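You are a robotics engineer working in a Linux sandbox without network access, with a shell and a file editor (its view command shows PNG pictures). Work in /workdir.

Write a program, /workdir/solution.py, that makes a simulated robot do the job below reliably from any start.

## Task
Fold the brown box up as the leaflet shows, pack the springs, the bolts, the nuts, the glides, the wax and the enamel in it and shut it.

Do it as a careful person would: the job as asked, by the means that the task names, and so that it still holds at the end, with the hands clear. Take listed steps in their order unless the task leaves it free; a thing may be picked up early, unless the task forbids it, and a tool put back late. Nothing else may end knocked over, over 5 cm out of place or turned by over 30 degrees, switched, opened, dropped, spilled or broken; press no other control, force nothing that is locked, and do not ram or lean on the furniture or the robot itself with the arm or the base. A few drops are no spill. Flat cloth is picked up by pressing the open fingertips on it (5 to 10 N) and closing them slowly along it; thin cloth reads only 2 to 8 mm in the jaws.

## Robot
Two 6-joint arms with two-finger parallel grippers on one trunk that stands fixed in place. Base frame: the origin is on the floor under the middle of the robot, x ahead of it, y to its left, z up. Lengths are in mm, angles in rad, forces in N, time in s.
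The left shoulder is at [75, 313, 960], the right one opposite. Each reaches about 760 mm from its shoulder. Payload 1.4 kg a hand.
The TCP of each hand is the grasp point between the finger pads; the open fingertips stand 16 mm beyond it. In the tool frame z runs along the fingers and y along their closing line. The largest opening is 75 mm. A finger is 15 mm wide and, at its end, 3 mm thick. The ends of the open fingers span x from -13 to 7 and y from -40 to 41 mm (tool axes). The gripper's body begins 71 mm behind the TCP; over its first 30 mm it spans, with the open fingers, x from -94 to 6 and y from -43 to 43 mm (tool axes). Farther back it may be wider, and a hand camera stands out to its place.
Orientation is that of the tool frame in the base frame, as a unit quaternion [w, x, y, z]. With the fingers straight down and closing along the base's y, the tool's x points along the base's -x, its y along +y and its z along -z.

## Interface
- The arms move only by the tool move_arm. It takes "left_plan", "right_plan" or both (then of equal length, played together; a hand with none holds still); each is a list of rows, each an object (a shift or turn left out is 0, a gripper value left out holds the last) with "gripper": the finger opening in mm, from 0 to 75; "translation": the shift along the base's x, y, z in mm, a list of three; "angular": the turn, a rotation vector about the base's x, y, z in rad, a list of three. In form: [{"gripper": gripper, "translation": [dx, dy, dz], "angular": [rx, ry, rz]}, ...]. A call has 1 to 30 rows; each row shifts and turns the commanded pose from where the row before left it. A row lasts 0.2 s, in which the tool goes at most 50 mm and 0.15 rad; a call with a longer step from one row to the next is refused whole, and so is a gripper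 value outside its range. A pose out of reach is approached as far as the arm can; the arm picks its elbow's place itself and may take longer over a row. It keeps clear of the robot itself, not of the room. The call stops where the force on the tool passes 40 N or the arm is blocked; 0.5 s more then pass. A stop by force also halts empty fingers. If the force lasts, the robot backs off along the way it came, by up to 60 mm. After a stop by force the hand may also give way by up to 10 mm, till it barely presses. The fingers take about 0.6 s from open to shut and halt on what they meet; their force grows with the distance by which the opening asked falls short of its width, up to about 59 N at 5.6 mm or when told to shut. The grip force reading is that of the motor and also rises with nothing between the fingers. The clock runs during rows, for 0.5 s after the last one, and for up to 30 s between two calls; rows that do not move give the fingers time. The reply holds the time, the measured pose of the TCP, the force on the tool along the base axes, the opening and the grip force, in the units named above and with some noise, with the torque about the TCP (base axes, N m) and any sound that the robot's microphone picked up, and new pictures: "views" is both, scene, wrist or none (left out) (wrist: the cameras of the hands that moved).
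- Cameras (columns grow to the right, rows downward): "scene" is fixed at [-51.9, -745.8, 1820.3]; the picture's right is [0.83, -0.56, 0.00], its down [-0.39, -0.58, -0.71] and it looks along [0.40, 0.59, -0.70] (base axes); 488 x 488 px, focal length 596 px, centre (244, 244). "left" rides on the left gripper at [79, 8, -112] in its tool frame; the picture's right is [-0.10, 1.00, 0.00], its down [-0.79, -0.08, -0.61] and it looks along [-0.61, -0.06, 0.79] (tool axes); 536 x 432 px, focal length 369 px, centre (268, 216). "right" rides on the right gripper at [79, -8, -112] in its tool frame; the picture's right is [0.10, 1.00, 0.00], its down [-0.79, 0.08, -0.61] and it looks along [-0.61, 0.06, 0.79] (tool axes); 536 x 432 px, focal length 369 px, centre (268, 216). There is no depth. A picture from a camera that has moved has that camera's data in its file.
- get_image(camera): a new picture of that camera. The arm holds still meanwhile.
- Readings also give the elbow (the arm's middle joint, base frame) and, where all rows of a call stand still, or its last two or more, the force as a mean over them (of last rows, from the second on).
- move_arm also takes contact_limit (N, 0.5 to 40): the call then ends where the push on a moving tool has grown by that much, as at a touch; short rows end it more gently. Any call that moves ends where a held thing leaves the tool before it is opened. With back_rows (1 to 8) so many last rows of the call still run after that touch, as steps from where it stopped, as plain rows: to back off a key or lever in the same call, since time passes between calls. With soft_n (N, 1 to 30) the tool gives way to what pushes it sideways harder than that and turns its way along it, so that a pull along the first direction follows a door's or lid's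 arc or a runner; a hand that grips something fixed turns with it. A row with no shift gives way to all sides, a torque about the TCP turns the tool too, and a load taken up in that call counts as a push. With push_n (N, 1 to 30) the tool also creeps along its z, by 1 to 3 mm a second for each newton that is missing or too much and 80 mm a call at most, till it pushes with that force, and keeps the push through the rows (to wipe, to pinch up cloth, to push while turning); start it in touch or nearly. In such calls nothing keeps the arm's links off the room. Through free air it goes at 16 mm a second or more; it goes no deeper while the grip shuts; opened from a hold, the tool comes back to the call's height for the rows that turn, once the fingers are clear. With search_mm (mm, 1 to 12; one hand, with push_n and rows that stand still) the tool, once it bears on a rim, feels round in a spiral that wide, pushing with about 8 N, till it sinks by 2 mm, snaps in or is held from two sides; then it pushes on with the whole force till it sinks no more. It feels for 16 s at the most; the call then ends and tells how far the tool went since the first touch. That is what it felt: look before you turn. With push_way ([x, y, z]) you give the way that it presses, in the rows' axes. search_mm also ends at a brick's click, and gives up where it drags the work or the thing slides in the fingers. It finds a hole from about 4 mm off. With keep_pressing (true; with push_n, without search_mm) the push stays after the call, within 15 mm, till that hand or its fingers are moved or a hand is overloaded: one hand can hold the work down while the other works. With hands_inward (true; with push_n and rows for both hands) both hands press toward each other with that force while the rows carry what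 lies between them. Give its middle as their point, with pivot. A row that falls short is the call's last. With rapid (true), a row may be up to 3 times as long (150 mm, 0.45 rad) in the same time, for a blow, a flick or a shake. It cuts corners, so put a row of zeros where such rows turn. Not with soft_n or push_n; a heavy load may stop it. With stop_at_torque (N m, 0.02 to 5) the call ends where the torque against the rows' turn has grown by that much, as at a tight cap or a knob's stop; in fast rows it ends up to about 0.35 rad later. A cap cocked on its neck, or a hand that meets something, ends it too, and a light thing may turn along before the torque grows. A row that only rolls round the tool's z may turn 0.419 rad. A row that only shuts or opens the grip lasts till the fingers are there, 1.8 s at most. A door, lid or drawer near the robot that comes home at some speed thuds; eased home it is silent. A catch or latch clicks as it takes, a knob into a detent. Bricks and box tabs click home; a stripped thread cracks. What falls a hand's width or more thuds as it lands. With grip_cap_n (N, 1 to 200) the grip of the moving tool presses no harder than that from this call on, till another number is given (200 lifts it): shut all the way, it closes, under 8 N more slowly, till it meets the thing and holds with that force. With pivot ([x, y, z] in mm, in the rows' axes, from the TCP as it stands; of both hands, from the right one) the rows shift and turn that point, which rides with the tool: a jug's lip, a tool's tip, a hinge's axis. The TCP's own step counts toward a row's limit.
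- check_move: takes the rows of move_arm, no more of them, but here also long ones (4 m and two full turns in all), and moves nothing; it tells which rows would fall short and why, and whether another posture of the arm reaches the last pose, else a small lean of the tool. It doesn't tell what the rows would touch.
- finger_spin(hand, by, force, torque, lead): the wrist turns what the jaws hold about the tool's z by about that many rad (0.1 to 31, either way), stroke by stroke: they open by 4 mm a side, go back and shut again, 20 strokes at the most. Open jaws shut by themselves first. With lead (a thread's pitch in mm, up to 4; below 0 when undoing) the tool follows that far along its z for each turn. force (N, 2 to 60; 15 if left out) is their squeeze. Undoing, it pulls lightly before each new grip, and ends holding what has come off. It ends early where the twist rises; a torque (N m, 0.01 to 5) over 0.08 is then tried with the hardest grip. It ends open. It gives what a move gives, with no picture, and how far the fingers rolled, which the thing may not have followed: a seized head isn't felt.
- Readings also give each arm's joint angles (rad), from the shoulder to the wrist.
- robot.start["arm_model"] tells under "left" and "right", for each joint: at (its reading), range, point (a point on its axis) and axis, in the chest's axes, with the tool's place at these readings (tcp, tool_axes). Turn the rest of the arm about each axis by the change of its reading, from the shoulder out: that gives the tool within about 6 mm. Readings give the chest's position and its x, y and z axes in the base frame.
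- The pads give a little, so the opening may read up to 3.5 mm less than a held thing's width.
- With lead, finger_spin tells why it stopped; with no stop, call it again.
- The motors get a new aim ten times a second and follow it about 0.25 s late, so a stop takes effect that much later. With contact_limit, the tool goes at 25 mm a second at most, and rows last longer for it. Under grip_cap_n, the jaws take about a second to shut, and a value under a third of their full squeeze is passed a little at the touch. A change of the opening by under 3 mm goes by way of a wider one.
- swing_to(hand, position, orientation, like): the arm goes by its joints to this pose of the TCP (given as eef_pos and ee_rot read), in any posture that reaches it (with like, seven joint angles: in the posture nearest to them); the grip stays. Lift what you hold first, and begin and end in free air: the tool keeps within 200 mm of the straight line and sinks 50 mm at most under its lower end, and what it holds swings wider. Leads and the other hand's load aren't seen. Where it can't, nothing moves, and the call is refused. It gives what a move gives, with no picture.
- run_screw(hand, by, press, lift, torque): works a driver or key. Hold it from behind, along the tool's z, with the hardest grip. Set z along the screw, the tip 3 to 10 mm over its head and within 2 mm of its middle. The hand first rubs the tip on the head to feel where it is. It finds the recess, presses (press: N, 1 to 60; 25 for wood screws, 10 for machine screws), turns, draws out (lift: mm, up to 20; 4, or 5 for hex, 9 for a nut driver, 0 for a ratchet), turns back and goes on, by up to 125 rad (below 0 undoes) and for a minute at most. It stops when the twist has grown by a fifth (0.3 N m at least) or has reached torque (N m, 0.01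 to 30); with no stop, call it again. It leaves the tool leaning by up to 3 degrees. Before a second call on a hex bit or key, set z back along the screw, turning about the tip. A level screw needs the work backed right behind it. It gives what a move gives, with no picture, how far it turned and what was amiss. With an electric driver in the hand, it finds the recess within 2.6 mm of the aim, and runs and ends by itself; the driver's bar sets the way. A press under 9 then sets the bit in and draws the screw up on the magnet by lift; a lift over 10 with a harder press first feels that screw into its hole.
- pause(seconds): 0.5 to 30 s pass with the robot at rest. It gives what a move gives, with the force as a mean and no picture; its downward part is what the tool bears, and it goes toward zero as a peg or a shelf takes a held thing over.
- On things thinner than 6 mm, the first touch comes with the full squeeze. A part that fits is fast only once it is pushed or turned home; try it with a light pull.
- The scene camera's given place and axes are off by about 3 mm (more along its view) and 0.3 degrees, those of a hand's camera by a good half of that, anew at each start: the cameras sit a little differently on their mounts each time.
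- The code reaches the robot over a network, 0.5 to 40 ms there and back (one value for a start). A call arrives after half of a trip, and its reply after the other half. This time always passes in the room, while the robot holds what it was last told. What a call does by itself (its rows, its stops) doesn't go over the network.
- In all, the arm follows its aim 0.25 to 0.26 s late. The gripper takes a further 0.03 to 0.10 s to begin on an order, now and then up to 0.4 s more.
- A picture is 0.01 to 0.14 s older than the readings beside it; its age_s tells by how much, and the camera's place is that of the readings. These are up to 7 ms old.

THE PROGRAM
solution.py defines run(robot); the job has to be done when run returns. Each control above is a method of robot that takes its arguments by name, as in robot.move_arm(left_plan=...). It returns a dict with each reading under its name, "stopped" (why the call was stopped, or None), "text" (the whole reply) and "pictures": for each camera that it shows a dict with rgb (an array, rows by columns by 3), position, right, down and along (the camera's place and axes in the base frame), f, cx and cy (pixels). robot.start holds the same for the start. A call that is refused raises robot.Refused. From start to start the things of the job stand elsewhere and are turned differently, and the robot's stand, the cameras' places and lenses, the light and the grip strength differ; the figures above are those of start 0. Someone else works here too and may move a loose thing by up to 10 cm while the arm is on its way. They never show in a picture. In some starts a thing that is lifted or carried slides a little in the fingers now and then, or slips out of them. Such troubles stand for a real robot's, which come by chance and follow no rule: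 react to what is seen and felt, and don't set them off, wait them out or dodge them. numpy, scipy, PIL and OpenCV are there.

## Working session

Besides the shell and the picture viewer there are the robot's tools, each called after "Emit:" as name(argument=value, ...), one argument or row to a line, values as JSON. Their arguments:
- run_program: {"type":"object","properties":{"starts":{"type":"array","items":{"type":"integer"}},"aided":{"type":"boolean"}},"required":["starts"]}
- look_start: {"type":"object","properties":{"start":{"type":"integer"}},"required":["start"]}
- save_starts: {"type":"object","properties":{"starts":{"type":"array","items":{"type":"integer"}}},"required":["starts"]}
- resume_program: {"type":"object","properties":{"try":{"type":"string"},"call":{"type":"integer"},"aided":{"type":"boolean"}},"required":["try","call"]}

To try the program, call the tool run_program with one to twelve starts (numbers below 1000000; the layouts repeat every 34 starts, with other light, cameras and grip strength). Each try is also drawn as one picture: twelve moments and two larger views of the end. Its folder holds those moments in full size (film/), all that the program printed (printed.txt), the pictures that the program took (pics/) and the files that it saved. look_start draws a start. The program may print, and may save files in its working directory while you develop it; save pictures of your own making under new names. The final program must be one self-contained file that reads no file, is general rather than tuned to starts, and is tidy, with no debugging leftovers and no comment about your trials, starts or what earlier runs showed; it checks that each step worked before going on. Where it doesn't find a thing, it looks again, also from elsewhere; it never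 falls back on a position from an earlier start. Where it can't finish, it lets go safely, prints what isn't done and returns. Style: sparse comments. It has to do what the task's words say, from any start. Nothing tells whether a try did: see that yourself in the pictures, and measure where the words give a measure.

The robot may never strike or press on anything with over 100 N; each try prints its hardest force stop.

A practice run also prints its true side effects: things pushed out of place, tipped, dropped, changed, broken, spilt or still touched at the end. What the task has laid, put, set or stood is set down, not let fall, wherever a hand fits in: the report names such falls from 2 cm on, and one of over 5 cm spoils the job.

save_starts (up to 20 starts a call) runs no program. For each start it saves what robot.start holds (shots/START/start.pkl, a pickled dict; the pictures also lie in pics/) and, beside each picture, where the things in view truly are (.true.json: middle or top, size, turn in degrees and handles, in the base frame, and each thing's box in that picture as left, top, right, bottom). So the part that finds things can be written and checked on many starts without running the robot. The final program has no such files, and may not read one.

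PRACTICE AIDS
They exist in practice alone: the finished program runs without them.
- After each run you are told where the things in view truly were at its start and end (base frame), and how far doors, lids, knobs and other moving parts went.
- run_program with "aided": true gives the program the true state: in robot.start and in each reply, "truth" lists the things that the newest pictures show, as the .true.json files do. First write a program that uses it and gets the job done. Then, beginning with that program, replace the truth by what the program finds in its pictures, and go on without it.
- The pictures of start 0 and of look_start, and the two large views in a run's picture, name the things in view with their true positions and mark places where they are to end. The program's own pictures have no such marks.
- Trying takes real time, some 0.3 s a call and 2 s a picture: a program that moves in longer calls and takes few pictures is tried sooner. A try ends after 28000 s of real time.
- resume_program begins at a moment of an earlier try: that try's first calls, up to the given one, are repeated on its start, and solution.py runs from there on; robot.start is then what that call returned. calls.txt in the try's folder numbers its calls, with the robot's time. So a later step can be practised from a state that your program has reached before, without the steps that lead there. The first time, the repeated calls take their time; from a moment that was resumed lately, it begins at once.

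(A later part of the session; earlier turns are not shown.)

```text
truly, at the end (base frame, mm): brown box middle [404.0, 323.0, 752.0], turned -178.0 degrees; springs middle [456.0, 335.0, 762.0], turned -87.0 degrees; brown box inside top [404.0, 321.0, 754.0], turned -178.0 degrees; bolts middle [361.0, 358.0, 764.0], turned -164.0 degrees; nuts middle [405.0, 310.0, 763.0], turned -123.0 degrees; glides middle [358.0, 297.0, 764.0], turned 134.0 degrees; wax middle [422.0, 260.0, 763.0], turned -16.0 degrees; enamel middle [343.0, 259.0, 763.0], turned 141.0 degrees; brown box right front ear middle [328.0, 414.0, 780.0], turned to 89.9 degrees (shut 90.0, open 0.0); brown box wall top middle [401.0, 417.0, 806.0], turned to 82.2 degrees (shut 90.0, open 0.0); brown box front wall middle [401.0, 420.0, 779.0], turned to 89.5 degrees (shut 90.0, open 0.0); brown box inner wall middle [401.0, 413.0, 780.0], turned to 97.0 degrees (shut 90.0, open 0.0); brown box right side middle [301.0, 320.0, 779.0], turned to 88.7 degrees (shut 90.0, open 0.0); brown box right back ear middle [333.0, 226.0, 780.0], turned to 87.0 degrees (shut 90.0, open 0.0); brown box left side middle [505.0, 326.0, 779.0], turned to 89.3 degrees (shut 90.0, open 0.0); brown box right lid wing middle [306.0, 159.0, 883.0], turned to 77.1 degrees (shut 90.0, open 0.0)
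truly, parts that move: brown box front wall turns from 90 (shut) to 0 (open) degrees: -0 at the start, -3.5 to 90.6 on the way, 89.5 at the end; brown box right lid wing turns from 90 (shut) to 0 (open) degrees: 0 at the start, 0 to 153.2 on the way, 77.1 at the end; brown box wall top turns from 90 (shut) to 0 (open) degrees: 0 at the start, 0 to 97.8 on the way, 82.2 at the end; brown box inner wall turns from 90 (shut) to 0 (open) degrees: 0 at the start, 0 to 112 on the way, 97 at the end; brown box lid turns from 90 (shut) to 0 (open) degrees: 0 at the start, -3.8 to 40.1 on the way, 27.5 at the end; brown box right back ear turns from 90 (shut) to 0 (open) degrees: 0 at the start, -13.5 to 112.5 on the way, 87 at the end; brown box right front ear turns from 90 (shut) to 0 (open) degrees: -0 at the start, -28.3 to 153 on the way, 89.9 at the end; brown box back wall turns from 90 (shut) to 0 (open) degrees: -0 at the start, -5.1 to 91.3 on the way, 43.1 at the end
!! lid the lid does not stay shut

start 18: the program ran to its end; ended at 2275 s after 840 calls; force stops 3, the hardest at 41 N; side effects: none; picture: runs/058_start18/film.png
truly, at the start (base frame, mm): brown box middle [497.0, 150.0, 752.0], turned -178.0 degrees; springs middle [640.0, 472.0, 759.0], turned -81.0 degrees; brown box inside top [497.0, 148.0, 754.0], turned -178.0 degrees; bolts middle [437.0, 532.0, 750.0], turned -51.0 degrees; nuts middle [337.0, 477.0, 760.0], turned 125.0 degrees; glides middle [669.0, -364.0, 759.0], turned -178.0 degrees; wax middle [421.0, -295.0, 760.0], turned -10.0 degrees; enamel middle [416.0, -388.0, 749.0], turned -147.0 degrees; brown box right front ear middle [366.0, 269.0, 752.0], turned to -0.0 degrees (shut 90.0, open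 0.0); brown box right side middle [369.0, 146.0, 752.0], turned to 0.0 degrees (shut 90.0, open 0.0); brown box front wall middle [494.0, 273.0, 752.0], turned to -0.0 degrees (shut 90.0, open 0.0); brown box wall top middle [493.0, 303.0, 752.0], turned to 0.0 degrees (shut 90.0, open 0.0); brown box inner wall middle [492.0, 332.0, 752.0], turned to 0.0 degrees (shut 90.0, open 0.0); brown box right back ear middle [373.0, 24.0, 752.0], turned to 0.0 degrees (shut 90.0, open 0.0); packing board middle [499.0, 68.0, 745.0], turned -88.0 degrees; brown box back wall middle [501.0, 27.0, 752.0], turned to -0.0 degrees (shut 90.0, open 0.0)
truly, at the end (base frame, mm): brown box wall top middle [411.0, 253.0, 806.0], turned to 85.8 degrees (shut 90.0, open 0.0); brown box lid flap middle [413.0, 244.0, 807.0], turned to 91.8 degrees (shut 90.0, open 0.0); brown box front wall middle [410.0, 256.0, 779.0], turned to 89.5 degrees (shut 90.0, open 0.0); brown box inner wall middle [412.0, 249.0, 780.0], turned to 93.4 degrees (shut 90.0, open 0.0); brown box right lid wing middle [338.0, 137.0, 797.0], turned to 88.1 degrees (shut 90.0, open 0.0); brown box right side middle [334.0, 138.0, 779.0], turned to 89.9 degrees (shut 90.0, open 0.0); brown box lid middle [435.0, 154.0, 817.0], turned to 85.2 degrees (shut 90.0, open 0.0); brown box left lid wing middle [549.0, 185.0, 820.0], turned to -5.2 degrees (shut 90.0, open 0.0)
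truly, parts that move: brown box right front ear turns from 90 (shut) to 0 (open) degrees: -0 at the start, -48.8 to 100.8 on the way, 89.6 at the end; brown box right side turns from 90 (shut) to 0 (open) degrees: 0 at the start, 0 to 151.9 on the way, 89.9 at the end; brown box front wall turns from 90 (shut) to 0 (open) degrees: -0 at the start, -0 to 91.7 on the way, 89.5 at the end; brown box wall top turns from 90 (shut) to 0 (open) degrees: 0 at the start, 0 to 97.7 on the way, 85.8 at the end; brown box inner wall turns from 90 (shut) to 0 (open) degrees: 0 at the start, 0 to 109.8 on the way, 93.4 at the end; brown box right back ear turns from 90 (shut) to 0 (open) degrees: 0 at the start, -26.1 to 150.7 on the way, 90 at the end; brown box back wall turns from 90 (shut) to 0 (open) degrees: -0 at the start, -4.4 to 90.5 on the way, 87.4 at the end; brown box lid flap turns from 90 (shut) to 0 (open) degrees: 0 at the start, 0 to 128.1 on the way, 91.8 at the end
!! ears the far back ear does not stay in !! wings the far wing does not stay up
```

```bash
cd /workdir/dev; for k in 0 2 3 4 7 8 9 11 12 14 17 18; do echo "## $k $(grep -a '^== \(sides\|ears\|front\|fill\|wings\|lid\|end\)' ../runs/058_start$k/out.txt | awk '{printf "%s:%s/%s ", $2,$3,$4}') $(grep -a '^== end' ../runs/058_start$k/out.txt | awk '{print $6,$7}')"; grep -a '^[a-z ]*: \|^!!' ../runs/058_start$k/out.txt | cut -c1-100; done; cat s.sh
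```

```text
## 0 sides:23/103 ears:178/511 front:279/850 fill:368/1043 wings:547/1412 lid:708/1869 end:785/2103  226 09:04:17
near back ear: a hand was stopped
near front ear: a hand was stopped
lid: the lid has not come over
## 2 sides:35/144 ears:148/449 front:235/772 fill:329/970 wings:510/1340 lid:675/1795 end:819/2196  269 09:03:46
lid: the box is not to be made out
lid: the box is not to be made out
lid: the box is not to be made out
lid: the box is not to be made out
lid: the box is not to be made out
!! lid the lid does not stay shut
## 3 sides:23/101 ears:171/516 front:245/814 fill:377/1089 wings:571/1498 lid:725/1918 end:783/2087  239 09:01:44
front: a hand was stopped
## 4 sides:47/192 ears:148/482 front:207/726 fill:313/952 wings:489/1319 lid:650/1742 end:702/1911  210 08:57:55
!! low sides forced
front: the card does not give
## 7 sides:23/103 ears:136/421 front:194/654 end:330/964  138 08:37:07
!! low sides forced
front: the card does not give
front: a hand was stopped
front: the card does not give
!! front the front wall does not lock
## 8 sides:42/172 ears:207/563 front:280/815 fill:375/1006 wings:539/1334 lid:722/1815 end:777/1981  213 09:00:43
## 9 sides:23/100 ears:290/766 front:446/1270 fill:645/1700 wings:834/2115 lid:998/2559 end:1057/2736  313 09:23:04
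near back ear: a hand was stopped
near front ear: a hand was stopped
near back ear: a hand was stopped
front: a hand was stopped
front: a hand was stopped
## 11 sides:23/100 ears:125/393 front:228/807 fill:317/1009 wings:478/1329 lid:677/1826 end:737/1997  221 08:59:59
near back ear: a hand was stopped
## 12 sides:23/104 ears:199/579 front:391/1161 end:513/1446  174 08:47:28
near front ear: a hand was stopped
near back ear: a hand was stopped
near back ear: a hand was stopped
near front ear: a hand was stopped
near back ear: a hand was stopped
near front ear: a hand was stopped
!! ears the near back ear does not stay in
!! front the front wall does not lock
## 14 sides:23/104 ears:132/408 front:232/765 fill:308/915 wings:504/1310 lid:664/1763 end:720/1939  218 08:59:12
near front ear: a hand was stopped
## 17 sides:23/104 ears:133/392 front:225/772 fill:315/972 wings:561/1468 lid:724/1923 end:866/2315  263 09:09:03
lid: the lid has not come over
lid: the lid has not come over
lid: the lid has not come over
lid: the lid has not come over
!! lid the lid does not stay shut
## 18 sides:23/104 ears:153/464 front:296/923 fill:385/1111 wings:604/1582 lid:755/2000 end:840/2275  237 09:08:19
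near back ear: a hand was stopped
far back ear: the arms would meet
far back ear: the arms would meet
far back ear: the arms would meet
far back ear: the arms would meet
!! ears the far back ear does not stay in
far wing: no room for the hands
far wing: no room for the hands
far wing: no room for the hands
far wing: no room for the hands
!! wings the far wing does not stay up
#!/bin/bash
# s.sh RUN stage [starts]: the looks, peeks and plans of one stage
r=$1; st=$2; shift 2
for d in $( [ $# -gt 0 ] && for k in "$@"; do echo /workdir/runs/${r}_start$k; done || ls -d /workdir/runs/${r}_start* ); do echo "#### $d" | sed 's/.*start/#### /'
awk -v s="$st" '/^== /{on=($2==s)} on' $d/out.txt | grep -vE ' at \[|fit ' | sed -E "s/'//g; s/ OFF \{\}//; s/ NEW \{\}//; s/ tilt 0 / /; s/\{\} ?//; s/ +/ /g; s/\[ /[/g; s/ front ear/F/g; s/ back ear/B/g; s/ z \[.*//; s/moved \[[^]]*\] //; s/\. / /g" | cut -c1-${W:-170}; done
```

```bash
cd /workdir/dev; W=250 ./s.sh 058 lid 2 17 | cut -c1-250
```

```text
#### 2
== lid 675 1795 cpu 202 08:54:45
 plan lift room 9.5
677 look 122 0.90 err [-0.5 0 ] 0.6 OFF {top: 88/93.6, inner: 92/85.6, near wing: 97/92.2}
686 look 169 0.86 err [-0.3 -0.6] 0.3 OFF {top: 88/93.6, inner: 92/85.6}
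702 look 163 0.85 err [-0.5 -1.4] 0.0 {back: 21/22.1 s21} OFF {top: 88/93.5, inner: 92/85.7}
 plan beside (15.0, 15, 0.0)
 lost 40.07963466842661 0.2555565419252725
lid: the box is not to be made out
723 look 86 0.45 err [-0.9 -54.8] 0.2 {lid: -0/3.2 s0, back: 60/36.6 s7} OFF {top: 88/93.5, inner: 92/85.7}
 plan beside (15.0, 15, 0.0)
 lost 48.1761214629865 0.3080664165083036
lid: the box is not to be made out
 lost 46.06802549097233 0.3138788187147065
 seek [-53.9 128.2 0 ] -3.165481948623294
748 look 64 0.37 err [-6.3 -180.5] -3.9 OFF {top: 88/93.5, inner: 92/85.7, back: 91/12.7, lid: 69/-2.0, nearB: 89/85.0} NEW {back: 12.7, lid: -2.0}
750 look 42 0.43 err [-7.3 -183.4] -3.5 {back: 89/12.7 s0, lid: 81/-2.0 s6} OFF {top: 88/93.5, inner: 92/85.7, near wing: 84/89.6, nearB: 89/85.0}
 plan beside (13.0, 15, 2.0)
 lost 38.34177785022218 0.2552941757187906
lid: the box is not to be made out
772 look 69 0.44 err [-5 -186.5] -1.5 {lid: 40/-2.6 s0, back: 41/3.0 s3} OFF {top: 88/93.5, inner: 92/85.7, flap: 78/74.0, near wing: 84/89.6, nearB: 89/85.0} NEW {flap: 74.0}
 plan beside (13.0, 15, 2.0)
 lost 44.47338977954123 0.3137747477697453
lid: the box is not to be made out
794 look 64 0.42 err [-4.7 -188.6] -1.3 {lid: 54/-2.6 s0, back: 28/3.0 s4} OFF {top: 88/93.5, inner: 92/85.7, near wing: 85/89.6, nearB: 89/85.0}
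 plan beside (13.0, 15, 2.0)
 lost 48.43148541841515 0.3038903820122702
lid: the box is not to be made out
816 look 73 0.42 err [-5.4 -189.2] -1.8 {lid: 19/-2.6 s0, back: 65/2.6 s2} OFF {top: 88/93.5, inner: 92/85.7, near wing: 84/89.6, nearB: 89/85.0}
!! lid the lid does not stay shut
819 peek end {near: 89.6, far: 91.2, front: 89.5, top: 93.5, inner: 85.7, back: 2.6, lid: -2.6, flap: 73.7, near wing: 89.6, far wing: 92.0, nearF: 89.6, nearB: 85.0, farF: 89.6, farB: 88.2}
#### 17
== lid 724 1923 cpu 210 08:57:17
 plan lift room 13.7
726 look 192 0.82 err [1.2 -1.1] -0.2 OFF {top: 88/81.1, inner: 92/98.0}
732 look 189 0.73 err [0 -0.1] 0.2 OFF {top: 88/81.1, inner: 92/98.0}
747 look 135 0.62 err [-3.2 1.7] 0.9 {back: 10/44.9 s20} OFF {top: 88/81.1, inner: 92/98.0, lid: -3/6.6} NEW {lid: 6.6, near wing: 81.9}
 plan lift room 13.6
749 look 181 0.78 err [-0.3 -1.7] -0.5 OFF {top: 88/81.1, inner: 92/98.0, lid: -3/6.6} NEW {back: 11.2}
757 look 163 0.76 err [0.6 1.8] -0.5 OFF {top: 88/81.1, inner: 92/98.0, lid: -3/6.6}
774 look 168 0.78 err [0 0.4] 0.6 {back: 20/11.2 s21} OFF {top: 88/81.2, inner: 92/98.0, lid: -6/3.1, flap: 81/75.8, far wing: 96/101.0} NEW {lid: 3.1}
 plan beside (15.0, 15, 0.0)
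787 look 83 0.48 err [-5.8 -1 ] -0.3 {lid: 81/39.6 s3, flap: 79/75.5 s4} OFF {top: 88/81.6, inner: 92/97.6, far wing: 96/100.8, nearB: 86/112.5, farB: 82/106.9} NEW {back: 91.1, nearB: 112.5, farB: 106.9}
lid: the lid has not come over
794 look 163 0.78 err [-0.5 0.3] 0.1 {lid: 19/27.1 s0, back: 43/42.8 s11} OFF {top: 88/81.6, inner: 92/97.6, nearB: 86/112.5} NEW {farB: 86.0}
 plan beside (15.0, 15, 0.0)
808 look 79 0.48 err [-12 -1.] -1.0 {lid: 73/39.6 s5, flap: 83/75.4 s4} OFF {top: 88/81.9, inner: 92/97.2, nearB: 86/112.5, farB: 83/106.0} NEW {back: 91.0, farB: 106.0}
lid: the lid has not come over
815 look 160 0.79 err [-1.7 0.2] 0.5 {lid: 18/27.2 s0, back: 44/42.9 s8} OFF {top: 88/81.9, inner: 92/97.2, nearB: 86/112.5} NEW {near wing: 78.1, farB: 86.0}
 plan beside (13.0, 15, 2.0)
829 look 88 0.51 err [-4.7 -1.5] -0.7 {lid: 58/39.7 s4, flap: 105/75.4 s3} OFF {top: 88/82.1, inner: 92/97.0, nearB: 84/105.6, farB: 85/105.4} NEW {back: 91.0, nearB: 105.6, farB: 105.4}
833 look 48 0.42 err [-9.7 -16.9] 1.5 {lid: 60/38.7 s4, flap: 86/154.5 s3} OFF {top: 88/82.1, inner: 92/97.0, nearB: 85/96.8, farB: 85/96.6} NEW {nearB: 96.8, farB: 96.6}
lid: the lid has not come over
841 look 115 0.59 err [-2.4 -7.5] 0.8 {lid: 6/27.3 s0, back: 56/43.2 s9} OFF {top: 88/82.1, inner: 92/97.0} NEW {flap: 91.5, nearB: 87.0, farB: 86.0}
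 plan beside (11.0, 15, 4.0)
 STOP stopped in row 7 (right hand): the force on the tool passed its limit []
856 look 66 0.45 err [-7.5 -56.3] 0.9 {lid: 56/40.1 s0, flap: 100/91.1 s3} OFF {top: 88/82.2, inner: 92/97.0} NEW {back: 90.5, nearB: 90.1, farB: 90.1}
lid: the lid has not come over
863 look 62 0.41 err [-0.6 -62.3] -0.8 {lid: 37/27.5 s0, back: 45/43.1 s7} OFF {top: 88/82.2, inner: 92/97.0, flap: 100/91.1} NEW {nearB: 87.0, farB: 85.9}
!! lid the lid does not stay shut
866 peek end {near: 88.7, far: 89.3, front: 89.5, top: 82.2, inner: 97.0, back: 43.1, lid: 27.5, flap: 91.1, near wing: 77.1, far wing: 100.7, nearF: 89.9, nearB: 87.0, farF: 89.6, farB: 85.9}
```

```bash
cd /workdir; awk '/^== lid/{on=1} on' runs/058_start2/out.txt | head -42 | cut -c1-230; echo; awk '/^== lid/{on=1} on' runs/058_start17/out.txt | head -48 | cut -c1-230
```

```text
== lid 675 1795 cpu 202 08:54:45
  plan lift room 9.5 z [  0.2   0.  -57. ] hold [ 26.9 -56.2  23.9] [ 15.6 -31.4 -44.9] [-0.9 -0.3 -0.1]
677 look 122 0.90 moved [-34.  -2.] err [-0.5  0. ] 0.6 tilt 0 {} OFF {'top': '88/93.6', 'inner': '92/85.6', 'near wing': '97/92.2'} NEW {}
681 lower 12 free -0.3 l at [ 16.5 -51.6  29. ] err [-8.6 -2.4 -4.5] [0.4 0.7 0.2] push [-2.   6.7  8.2]
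682 lower 6 free -0.3 l at [ 21.5 -55.6  26.6] err [-4.5 -2.9 -2. ] [0.1 0.5 0.2] push [-1.5  5.2  6.3]
683 lower 0 free -0.3 l at [ 23.9 -61.2  23.7] err [-3.  -5.  -0.2] [-0.2  0.6  0.3] push [-1.4  5.6  6.3]
684 held l at [ 24.3 -62.2  24. ] err [-2.5 -6.   0.1] [-0.6  0.5  0.1] push [-1.5  6.2 -7.2]
686 look 169 0.86 moved [-34.  -2.] err [-0.3 -0.6] 0.3 tilt 0 {} OFF {'top': '88/93.6', 'inner': '92/85.6'} NEW {}
693 grip 2.6 r at [ -98.5 -265.3   28.6] err [-4.7 -3.3 -3.7] [-0.4  0.3 -0.1] push [-0.7  1.   5.8]
695 up 2.8 r at [-100.6 -129.5  159.5] err [-6.8 -5.3 -8. ] [-1.3  0.5 -0.1] push [-0.9  0.7  7.9]
695 up l at [ 23.2 -62.7  24.4] err [-3.7 -6.4  0.5] [-0.6  0.8  0.2] push [-1.   6.  -7.5]
702 look 163 0.85 moved [-35.  -2.] err [-0.5 -1.4] 0.0 tilt 0 {'back': '21/22.1 s21'} OFF {'top': '88/93.5', 'inner': '92/85.7'} NEW {}
  plan beside (15.0, 15, 0.0)
710 50 r at [  26.8 -248.6  178.1] err [-5.2  0.6 -2.9] [0.6 0.5 0.2] push [-0.3 -1.2  1.8]
711 110 r at [ -2.9 -74.4 111.4] err [-8.9  2.2 -2.4] [0.8 1.  0.4] push [ 0.4 -1.2  0.5]
712 140 r at [  0.9 -51.7  88. ] err [-5.1 -2.4 -8.2] [-1.1  0.3 -0.2] push [-0.1 -1.1  0.9]
713 154 r at [ -1.7 -49.9  69.6] err [ -7.7  -6.6 -12.7] [-2.4  0.6  0.1] push [ 0.2 -1.1  1.4]
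715 159 r at [ -2.5 -49.4  64.9] err [ -8.5  -8.3 -12.6] [-2.8  1.  -0.4] push [ 0.2 -0.7  1.2]
715 159 l at [ -6.5 115.2  91.1] err [-6.5 -5.4 -3. ] [-0.3  0.4  0.3] push [0.5 1.8 7.1]
  lost 40.07963466842661 0.2555565419252725
lid: the box is not to be made out
723 look 86 0.45 moved [-38.  63.] err [ -0.9 -54.8] 0.2 tilt 0 {'lid': '-0/3.2 s0', 'back': '60/36.6 s7'} OFF {'top': '88/93.5', 'inner': '92/85.7'} NEW {}
  plan beside (15.0, 15, 0.0)
731 50 r at [  22.8 -247.5  178.1] err [-9.2  1.7 -2.8] [1.  0.7 0.2] push [-0.5 -2.6  2.1]
732 110 r at [ -4.2 -75.9 111.7] err [-10.2   0.8  -2.2] [0.4 1.1 0.1] push [ 0.3 -1.   0.6]
733 140 r at [ -2.3 -53.7  87.1] err [-8.3 -4.4 -9.2] [-1.2  0.6  0.1] push [ 0.1 -0.7  0.3]
734 154 r at [ -0.7 -50.3  71.2] err [ -6.7  -6.9 -11.1] [-2.3  0.4 -0.2] push [-0.1 -0.5  0.7]
736 159 r at [ -2.3 -50.9  63.2] err [ -8.3  -9.8 -14.4] [-2.9  1.  -0.5] push [-0.1 -0.8  1.1]
736 159 l at [ -3.8 115.8  92.5] err [-3.8 -4.8 -1.6] [0.2 0.2 0.1] push [0.4 1.  4.7]
  lost 48.1761214629865 0.3080664165083036
lid: the box is not to be made out
  lost 46.06802549097233 0.3138788187147065
  seek [-53.9 128.2   0. ] -3.165481948623294
748 look 64 0.37 moved [-44. 285.] err [  -6.3 -180.5] -3.9 tilt 0 {} OFF {'top': '88/93.5', 'inner': '92/85.7', 'back': '91/12.7', 'lid': '69/-2.0', 'near back ear': '89/85.0'} NEW {'back': 12.7, 'lid': -2.0}
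750 look 42 0.43 moved [-44. 285.] err [  -7.3 -183.4] -3.5 tilt 0 {'back': '89/12.7 s0', 'lid': '81/-2.0 s6'} OFF {'top': '88/93.5', 'inner': '92/85.7', 'near wing': '84/89.6', 'near back ear': '89/85.0'} NEW {}
  plan beside (13.0, 15, 2.0)
759 50 r at [ -17.4 -249.3  177.6] err [-5.7 -0.  -3.5] [ 0.9  0.2 -0.1] push [-0.4 -3.5  2.7]
760 110 r at [-11.8 -75.7 111.2] err [-5.9  1.2 -2.1] [ 0.6  0.3 -0.1] push [-0.3 -2.1  1.4]
761 140 r at [-12.5 -54.6  86.4] err [-6.7 -5.2 -9.8] [-1.4  0.3 -0.4] push [-0.6 -2.4  1.4]
762 154 r at [-11.  -48.5  71. ] err [ -5.2  -5.4 -11.4] [-1.8  0.4 -0.3] push [-0.4 -2.9  1.4]
764 159 r at [-13.1 -51.6  62.4] err [ -7.2 -10.8 -15.2] [-2.5  0.9 -0.5] push [-0.4 -1.7  0.6]
764 159 l at [ -5.7 113.3  91. ] err [-5.7 -7.3 -3.1] [-0.3  0.5  0.5] push [0.3 1.2 6.5]

== lid 724 1923 cpu 210 08:57:17
  plan lift room 13.7 z [  7.6  -9.8 -55.6] hold [-1.8 -1.3 27.8] [ -5.  -41.4 -38.9] [-0.3  0.7 -0.7]
726 look 192 0.82 moved [10.  4.] err [ 1.2 -1.1] -0.2 tilt 0 {} OFF {'top': '88/81.1', 'inner': '92/98.0'} NEW {}
729 lower 12 free -0.6 l at [12.3 -0.2 47.2] err [10.5  0.5  8. ] [-0.  -1.5 -0.1] push [-0.6 -6.1 -9.2]
730 held l at [-2.9 22.5 33.5] err [ -1.   23.8 -13.7] [ 7.8 -0.4 -0.5] push [ 0.3 -4.8 -9.7]
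732 look 189 0.73 moved [10.  4.] err [ 0.  -0.1] 0.2 tilt 0 {} OFF {'top': '88/81.1', 'inner': '92/98.0'} NEW {}
738 grip 2.3 r at [ -95.2 -264.1   32.4] err [ 1.8 -2.1 -0.1] [-0.3 -0.  -0.3] push [-0.8  0.8  3.1]
740 up 2.9 r at [ -99.7 -131.8  165.2] err [-2.6 -7.7 -2.3] [-1.5  1.7  0.3] push [-0.2  2.3  6.1]
740 up l at [ 4.5 24.3 34.6] err [  6.4  25.6 -12.6] [ 8.  -1.8 -0.1] push [ -0.6  -6.7 -13.4]
747 look 135 0.62 moved [26.  1.] err [-3.2  1.7] 0.9 tilt 0 {'back': '10/44.9 s20'} OFF {'top': '88/81.1', 'inner': '92/98.0', 'lid': '-3/6.6'} NEW {'lid': 6.6, 'near wing': 81.9}
  plan lift room 13.6 z [ 12.4  -9.7 -54.8] hold [-1.8 -1.3 27.8] [ -3.2 -41.6 -38.9] [-0.4  0.6 -0.7]
749 look 181 0.78 moved [26.  1.] err [-0.3 -1.7] -0.5 tilt 0 {} OFF {'top': '88/81.1', 'inner': '92/98.0', 'lid': '-3/6.6'} NEW {'back': 11.2}
752 lower 12 free -0.4 l at [ 6.   0.6 45.9] err [4.3 1.1 6.7] [ 0.  -0.8 -0.3] push [-0.2 -4.8 -7.2]
753 lower 6 free -0.4 l at [-0.4  0.  39.1] err [-0.3  0.9  5.6] [ 0.1 -0.3 -0.4] push [ 0.3 -3.9 -5.6]
754 lower 0 free -0.4 l at [-1.8 -0.1 33.8] err [0.  1.2 6. ] [ 0.1 -0.2 -0.3] push [ 0.1 -4.5 -6.7]
755 held l at [-0.4  7.2 25.7] err [ 1.4  8.5 -2. ] [ 2.9 -0.4 -0.2] push [  0.2  -3.6 -15.6]
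757 look 163 0.76 moved [26.  1.] err [0.6 1.8] -0.5 tilt 0 {} OFF {'top': '88/81.1', 'inner': '92/98.0', 'lid': '-3/6.6'} NEW {}
765 grip 2.1 r at [-100.8 -257.5   56.1] err [-0.1 -2.2 -1.2] [-0.4  0.7  0.7] push [-1.1  0.7  4.6]
767 up 5.4 r at [-105.2 -134.   162.9] err [-4.5 -9.8 -4.6] [-2.3  2.5  0.5] push [-0.5  3.1  8.2]
767 up l at [-3.2  8.8 25.5] err [-1.4 10.1 -2.3] [ 2.7 -0.1 -0.5] push [ -0.   -4.5 -17.4]
774 look 168 0.78 moved [26.  3.] err [0.  0.4] 0.6 tilt 0 {'back': '20/11.2 s21'} OFF {'top': '88/81.2', 'inner': '92/98.0', 'lid': '-6/3.1', 'flap': '81/75.8', 'far wing': '96/101.0'} NEW {'lid': 3.1}
  plan beside (15.0, 15, 0.0)
781 50 r at [  40.2 -247.5  184.4] err [8.2 1.7 3.4] [ 0.7 -0.5  0.2] push [ 0.4  2.3 -1.5]
782 110 r at [ 11.8 -71.5 119.8] err [5.8 5.1 5.9] [ 1.4 -0.4  0.4] push [ 0.2  4.4 -3.1]
783 140 r at [ 10.3 -48.1 108.4] err [ 4.3  1.2 12.1] [1.8 0.1 1.1] push [-0.  10.5 -9.2]
784 154 r at [  8.8 -44.  107.1] err [ 2.8 -0.6 24.8] [3.9 1.9 2.2] push [  0.   20.3 -18.5]
786 159 r at [ 11.1 -25.5 108. ] err [ 5.1 15.7 30.5] [6.8 0.8 2.2] push [  0.9   8.1 -13.5]
786 159 l at [  0.2 121.5 101.2] err [0.2 1.  7.1] [-0.   0.1 -0.1] push [ -0.9  -1.9 -10.6]
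787 look 83 0.48 moved [25. 28.] err [-5.8 -1. ] -0.3 tilt 0 {'lid': '81/39.6 s3', 'flap': '79/75.5 s4'} OFF {'top': '88/81.6', 'inner': '92/97.6', 'far wing': '96/100.8', 'near back ear': '86/112.5', 'far back ear': '82/106.9'} N
lid: the lid has not come over
794 look 163 0.78 moved [29. 36.] err [-0.5  0.3] 0.1 tilt 0 {'lid': '19/27.1 s0', 'back': '43/42.8 s11'} OFF {'top': '88/81.6', 'inner': '92/97.6', 'near back ear': '86/112.5'} NEW {'far back ear': 86.0}
  plan beside (15.0, 15, 0.0)
802 50 r at [  37.6 -246.9  183.1] err [5.6 2.3 2.1] [ 1.  -0.1  0.4] push [ 0.3  1.4 -1.2]
803 110 r at [ 11.4 -70.7 120.2] err [5.4 5.9 6.3] [ 1.4 -0.1  0.4] push [ 0.6  3.9 -2.4]
804 140 r at [  8.9 -50.9 105.3] err [ 2.9 -1.6  9.1] [1.2 0.5 0.8] push [-0.  10.1 -8.6]
805 154 r at [  8.8 -45.3 105.5] err [ 2.8 -2.  23.2] [3.2 1.8 1.9] push [  0.4  18.1 -16.5]
807 159 r at [  9.7 -28.9 105.3] err [ 3.7 12.3 27.8] [6.1 0.9 1.8] push [  0.7   7.9 -13.1]
807 159 l at [  4.6 122.2 103.1] err [4.6 1.6 8.9] [ 0.1 -0.6 -0.3] push [ -1.1  -2.1 -12.6]
808 look 79 0.48 moved [28. 59.] err [-12.  -1.] -1.0 tilt 0 {'lid': '73/39.6 s5', 'flap': '83/75.4 s4'} OFF {'top': '88/81.9', 'inner': '92/97.2', 'near back ear': '86/112.5', 'far back ear': '83/106.0'} NEW {'back': 91.0, 'far b
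lid: the lid has not come over
815 look 160 0.79 moved [31. 68.] err [-1.7  0.2] 0.5 tilt 0 {'lid': '18/27.2 s0', 'back': '44/42.9 s8'} OFF {'top': '88/81.9', 'inner': '92/97.2', 'near back ear': '86/112.5'} NEW {'near wing': 78.1, 'far back ear': 86.0}
  plan beside (13.0, 15, 2.0)
823 50 r at [  -6.9 -246.8  183.6] err [4.8 2.4 2.5] [1.  0.1 0.5] push [ 0.5  1.7 -1.6]
824 110 r at [ -3.9 -72.3 117.6] err [1.9 4.5 4.4] [1.3 0.1 0.4] push [ 0.5  3.  -2. ]
825 140 r at [ -3.  -48.6 108.2] err [ 2.9  0.8 12. ] [1.5 0.5 1.1] push [ 1.5 11.3 -9.6]
826 154 r at [ -4.5 -42.6 105.7] err [ 1.4  0.5 23.3] [3.3 1.6 2.1] push [  2.7  18.8 -17.2]
828 159 r at [  1.1 -25.9 105.4] err [ 6.9 14.9 27.7] [ 5.9 -0.5  1.5] push [  1.5   7.3 -12.3]
828 159 l at [  0.5 121.7 101.7] err [0.5 1.2 7.6] [-0.  -0.2 -0.4] push [ -1.1  -1.9 -11.5]
```

```bash
cd /workdir; for k in 0 3 4 8 9 11 14 18; do echo "## $k"; awk '/^== lid/{on=1} on' runs/058_start$k/out.txt | grep -a "look\|peek\|STOP\|: \|plan lift" | sed -E "s/'//g; s/ OFF \{\}//; s/ NEW \{\}//; s/ tilt 0 / /; s/\{\} ?//; s/ +/ /g; s/\[ /[/g; s/ front ear/F/g; s/ back ear/B/g; s/top: [0-9./]*,? ?//; s/inner: [0-9./]*,? ?//" | grep -av "peek end" | cut -c1-170; done
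```

```text
## 0
 plan lift room 6.9 z [-5.8 0. -56.7] hold [-21.6 -34.6 26.7] [11. -24.4 -50.3] [-1. -0.3 -0.1]
710 look 136 0.75 moved [-43. -13.] err [0.2 -0.9] -0.5 OFF {far wing: 92/96.5}
719 look 162 0.78 moved [-43. -13.] err [-3.5 -1.5] 0.2 OFF {near wing: 96/92.1}
731 look 169 0.79 moved [-44. -13.] err [1.7 -1.7] -0.4 {back: 23/21.9 s15} OFF {near wing: 96/92.1}
745 look 47 0.42 moved [-43. -6.] err [2.7 -8.7] 0.3 {lid: 73/63.7 s4, flap: 70/63.2 s4} OFF {near wing: 97/92.1} NEW {top: 83.4, back: 90.5}
lid: the lid has not come over
753 look 107 0.58 moved [-42. -5.] err [1.6 -10.5] -0.4 {back: 90/79.6 s0, lid: 86/48.0 s10} OFF {flap: 75/63.5, near wing: 99/92.1}
767 look 61 0.55 moved [-42. -2.] err [5.1 2.2] 1.6 {lid: 69/64.9 s6, flap: 63/63.3 s3} OFF {near wing: 96/92.0} NEW {back: 88.0}
771 look 46 0.53 moved [-40. 13.] err [-6.9 2.9] -0.0 {lid: 69/70.8 s5, flap: 86/106.4 s3} OFF {back: 90/85.1, near wing: 98/92.0, nearB: 85/89.5}
782 look 197 0.77 moved [-47. 27.] err [0.2 -9.5] -0.4 OFF {back: 96/87.8, lid: 82/94.3, near wing: 104/91.8} NEW {lid: 94.3, flap: 85.5}
## 3
 plan lift room 13.9 z [-0.4 -9.9 -56.1] hold [-32. -22.6 41. ] [-11.8 -33. -44.9] [-1. -0. 0.3]
727 look 224 0.91 moved [-60. -4.] err [1.2 -1.4] -0.1 
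737 look 153 0.62 moved [-60. -4.] err [1.5 1.4] -0.1 
751 look 191 0.84 moved [-60. -4.] err [1.2 -0.7] 0.1 {back: 25/24.9 s26}
765 look 99 0.71 moved [-59. 4.] err [1.4 -5.4] 0.5 {lid: 66/67.8 s11, flap: 64/66.2 s4} OFF {near wing: 86/91.3} NEW {top: 94.3, inner: 84.9, back: 90.5, nearB: 90.0}
769 look 85 0.74 moved [-59. 2.] err [5.3 -3.5] 1.0 {lid: 73/80.5 s8, flap: 85/103.1 s4} OFF {back: 91/86.5, near wing: 87/90.8, nearB: 85/90.0} NEW {back: 86.5}
780 look 172 0.88 moved [-59. 2.] err [0.1 -1.7] 0.7 {lid: 94/94.3 s29} OFF {nearB: 82/89.5} NEW {flap: 85.5}
## 4
 plan lift room 16.7 z [0.4 -9.9 -56.1] hold [-16.9 -10.4 22.8] [-13.2 -39.6 -38.9] [-0.2 0.7 -0.7]
652 look 185 0.80 moved [7. -12.] err [1.4 -0.8] -0.3 OFF {farB: 84/88.3}
659 look 133 0.83 moved [7. -12.] err [0.3 0.1] -0.6 OFF {}
672 look 182 0.80 moved [7. -12.] err [2. 0.4] -0.4 {back: 25/25.0 s21} OFF {lid: -1/4.6} NEW {lid: 4.6}
684 look 110 0.77 moved [7. -12.] err [1.9 -0.9] -0.1 {lid: 69/68.3 s12, flap: 80/79.8 s7} OFF {near wing: 95/89.7} NEW {back: 90.5, nearB: 90.0}
688 look 92 0.78 moved [7. -12.] err [3.3 0.2] 0.2 {lid: 75/77.8 s9, flap: 84/107.0 s4} OFF {near wing: 101/89.7} NEW {back: 86.3}
699 look 203 0.87 moved [7. -12.] err [0.2 -0.3] -0.3 {lid: 93/94.3 s33} OFF {near wing: 101/89.7} NEW {flap: 85.5}
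## 8
 plan lift room 18.3 z [-3.7 -9.9 -56. ] hold [60.1 -36.2 29.1] [32.7 -25.8 -38.9] [-0.8 -0.3 -0.5]
724 look 92 0.85 moved [3. 5.] err [0.4 0.9] 0.7 OFF {}
730 look 130 0.62 moved [3. 5.] err [-0.6 3.1] 0.7 OFF {}
746 look 189 0.85 moved [1. 8.] err [0. -0.1] 0.2 {back: 19/20.0 s26} OFF {lid: -1/6.0} NEW {lid: 6.0}
759 look 109 0.76 moved [1. 8.] err [2.3 -1.1] -0.1 {lid: 76/73.8 s11, flap: 76/74.6 s4} OFF {nearB: 85/90.0, farB: 83/90.0} NEW {back: 90.5, nearB: 90.0, farB: 90.0}
763 look 106 0.75 moved [1. 6.] err [2.6 4.3] 0.6 {lid: 82/82.2 s10, flap: 105/100.9 s4} OFF {nearB: 85/90.0} NEW {back: 86.7}
774 look 175 0.95 moved [1. 7.] err [0.2 0.7] 0.1 OFF {lid: 90/94.3, near wing: 96/91.6, nearB: 82/89.5, farB: 85/90.0} NEW {lid: 94.3, flap: 85.5}
## 9
 plan lift room 12.8 z [6.2 -9.8 -55.8] hold [38.4 13.1 18.3] [0. 0. -57.] [-0.6 -0.8 0. ]
1001 look 168 0.89 moved [-59. 10.] err [-0.2 -0.7] -0.1 OFF {flap: 71/75.3}
1010 look 156 0.79 moved [-60. 10.] err [-0.5 0.5] 0.1 OFF {flap: 71/75.3}
1023 look 181 0.77 moved [-63. 13.] err [0.3 -0.8] 0.3 {back: 23/24.1 s17} OFF {flap: 69/75.2} NEW {near wing: 86.0}
 STOP [(right hand out of reach, approached as far as the arm can, row 12 (row 12: joint 4 at its end (1 is at the shoulder); short by 9.0 mm and 0.017 rad))]
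1039 look 93 0.87 moved [-63. 12.] err [-0.6 -2.5] -0.1 {lid: 71/70.3 s5, flap: 72/75.7 s7} OFF {} NEW {back: 90.5}
1043 look 57 0.84 moved [-63. 12.] err [-2.6 -2.5] 0.1 {lid: 79/80.7 s6, flap: 72/103.5 s4} OFF {} NEW {back: 86.5}
1054 look 198 0.88 moved [-64. 11.] err [-0.3 -0.4] -1.1 {lid: 94/94.3 s34} OFF {} NEW {flap: 85.5}
## 11
 plan lift room 17.4 z [1.6 -9.9 -56.1] hold [-12.8 -59.1 20.3] [4.9 -41.4 -38.9] [-1. 0. -0.1]
679 look 147 0.84 moved [12. -6.] err [3.4 -1.1] -0.2 OFF {near wing: 86/92.7}
689 look 183 0.81 moved [12. -6.] err [0.9 -0.5] 0.0 OFF {near wing: 86/92.7}
705 look 173 0.81 moved [12. -6.] err [0.8 -0.9] -0.4 {back: 23/22.2 s22} NEW {near wing: 87.9}
719 look 132 0.88 moved [12. -7.] err [-0.5 -0.3] -0.4 {lid: 67/66.6 s11, flap: 74/74.1 s7} NEW {back: 90.5}
723 look 100 0.77 moved [11. -7.] err [0.1 -1.1] -0.1 {lid: 80/79.0 s9, flap: 78/105.4 s5} OFF {nearB: 85/90.0} NEW {back: 86.3}
734 look 194 0.85 moved [11. -8.] err [-0.7 -0.5] -0.2 OFF {near wing: 95/88.1, nearB: 83/90.0} NEW {lid: 94.1, flap: 85.6}
## 14
 plan lift room 8.5 z [0.6 0. -57. ] hold [-54. -59.7 22.3] [12.3 -32.9 -44.9] [-1. -0.2 -0.1]
667 look 173 0.82 moved [-23. 3.] err [0.8 -0.9] 0.4 
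676 look 194 0.76 moved [-23. 3.] err [-1.8 -1.1] 0.2 OFF {near wing: 99/93.7}
688 look 180 0.79 moved [-24. 3.] err [0.2 -2.4] 0.5 {back: 24/23.3 s23} OFF {near wing: 95/89.9} NEW {near wing: 89.9}
702 look 95 0.67 moved [-23. 5.] err [-1.9 0.1] 0.3 {lid: 68/69.4 s10, flap: 89/81.7 s5} OFF {near wing: 97/89.9, nearB: 85/90.0} NEW {back: 90.4, nearB: 90.0}
706 look 77 0.54 moved [-23. 5.] err [-1.3 -1.2] -0.2 {lid: 87/81.1 s8, flap: 98/103.6 s3} NEW {back: 86.6}
717 look 197 0.84 moved [-23. 5.] err [-0.9 -1.2] 0.4 OFF {lid: 90/94.3, near wing: 100/89.9} NEW {lid: 94.3, flap: 85.5}
## 18
 plan lift room 8.7 z [2.6 0. -56.9] hold [-65.2 -49.7 22.1] [2.4 -14.5 -55.1] [-0.7 -0.7 0.1]
757 look 207 0.82 moved [-62. -3.] err [0.5 1.7] 0.4 
764 look 176 0.69 moved [-62. -3.] err [0.6 0.1] 0.4 
779 look 192 0.85 moved [-62. -3.] err [1.4 1.5] 0.6 {back: 24/23.9 s22} NEW {near wing: 88.3}
 STOP stopped in row 7 (right hand): the force on the tool passed its limit []
793 look 85 0.62 moved [-62. -3.] err [0.8 -2.8] 0.5 {lid: 70/70.5 s5, flap: 50/76.0 s3} OFF {farB: -13/-40.1} NEW {back: 90.5, far wing: 12.9, farB: -40.1}
797 look 81 0.67 moved [-61. -5.] err [-1.8 0.4] 0.5 {lid: 68/80.2 s1, flap: 87/104.2 s2} OFF {far wing: 16/5.5, farB: -14/-37.3} NEW {back: 86.4, far wing: 5.5}
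808 look 224 0.88 moved [-62. -4.] err [-0. 0.9] 0.2 {lid: 85/84.6 s21} OFF {flap: 88/92.2, near wing: 95/88.1, farB: -16/-36.5} NEW {flap: 92.2, far wing: -4.6, farB: -3
 STOP stopped in row 7 (right hand): the force on the tool passed its limit []
822 look 139 0.89 moved [-62. -4.] err [0.9 -1.8] 0.3 {lid: 83/82.4 s6, flap: 98/91.8 s7} OFF {near wing: 97/88.1, farB: -17/-37.7}
826 look 88 0.63 moved [-62. -4.] err [-0.4 1.8] 1.0 {lid: 77/83.1 s7, flap: 87/91.8 s7} OFF {back: 92/86.8, near wing: 97/88.1, farB: -18/-37.7}
837 look 183 0.66 moved [-62. -4.] err [-1.8 17.1] 1.0 OFF {lid: 91/85.2, near wing: 97/88.1, far wing: -1/-5.2, nearB: 84/90.0, farB: -22/-36.4}
```

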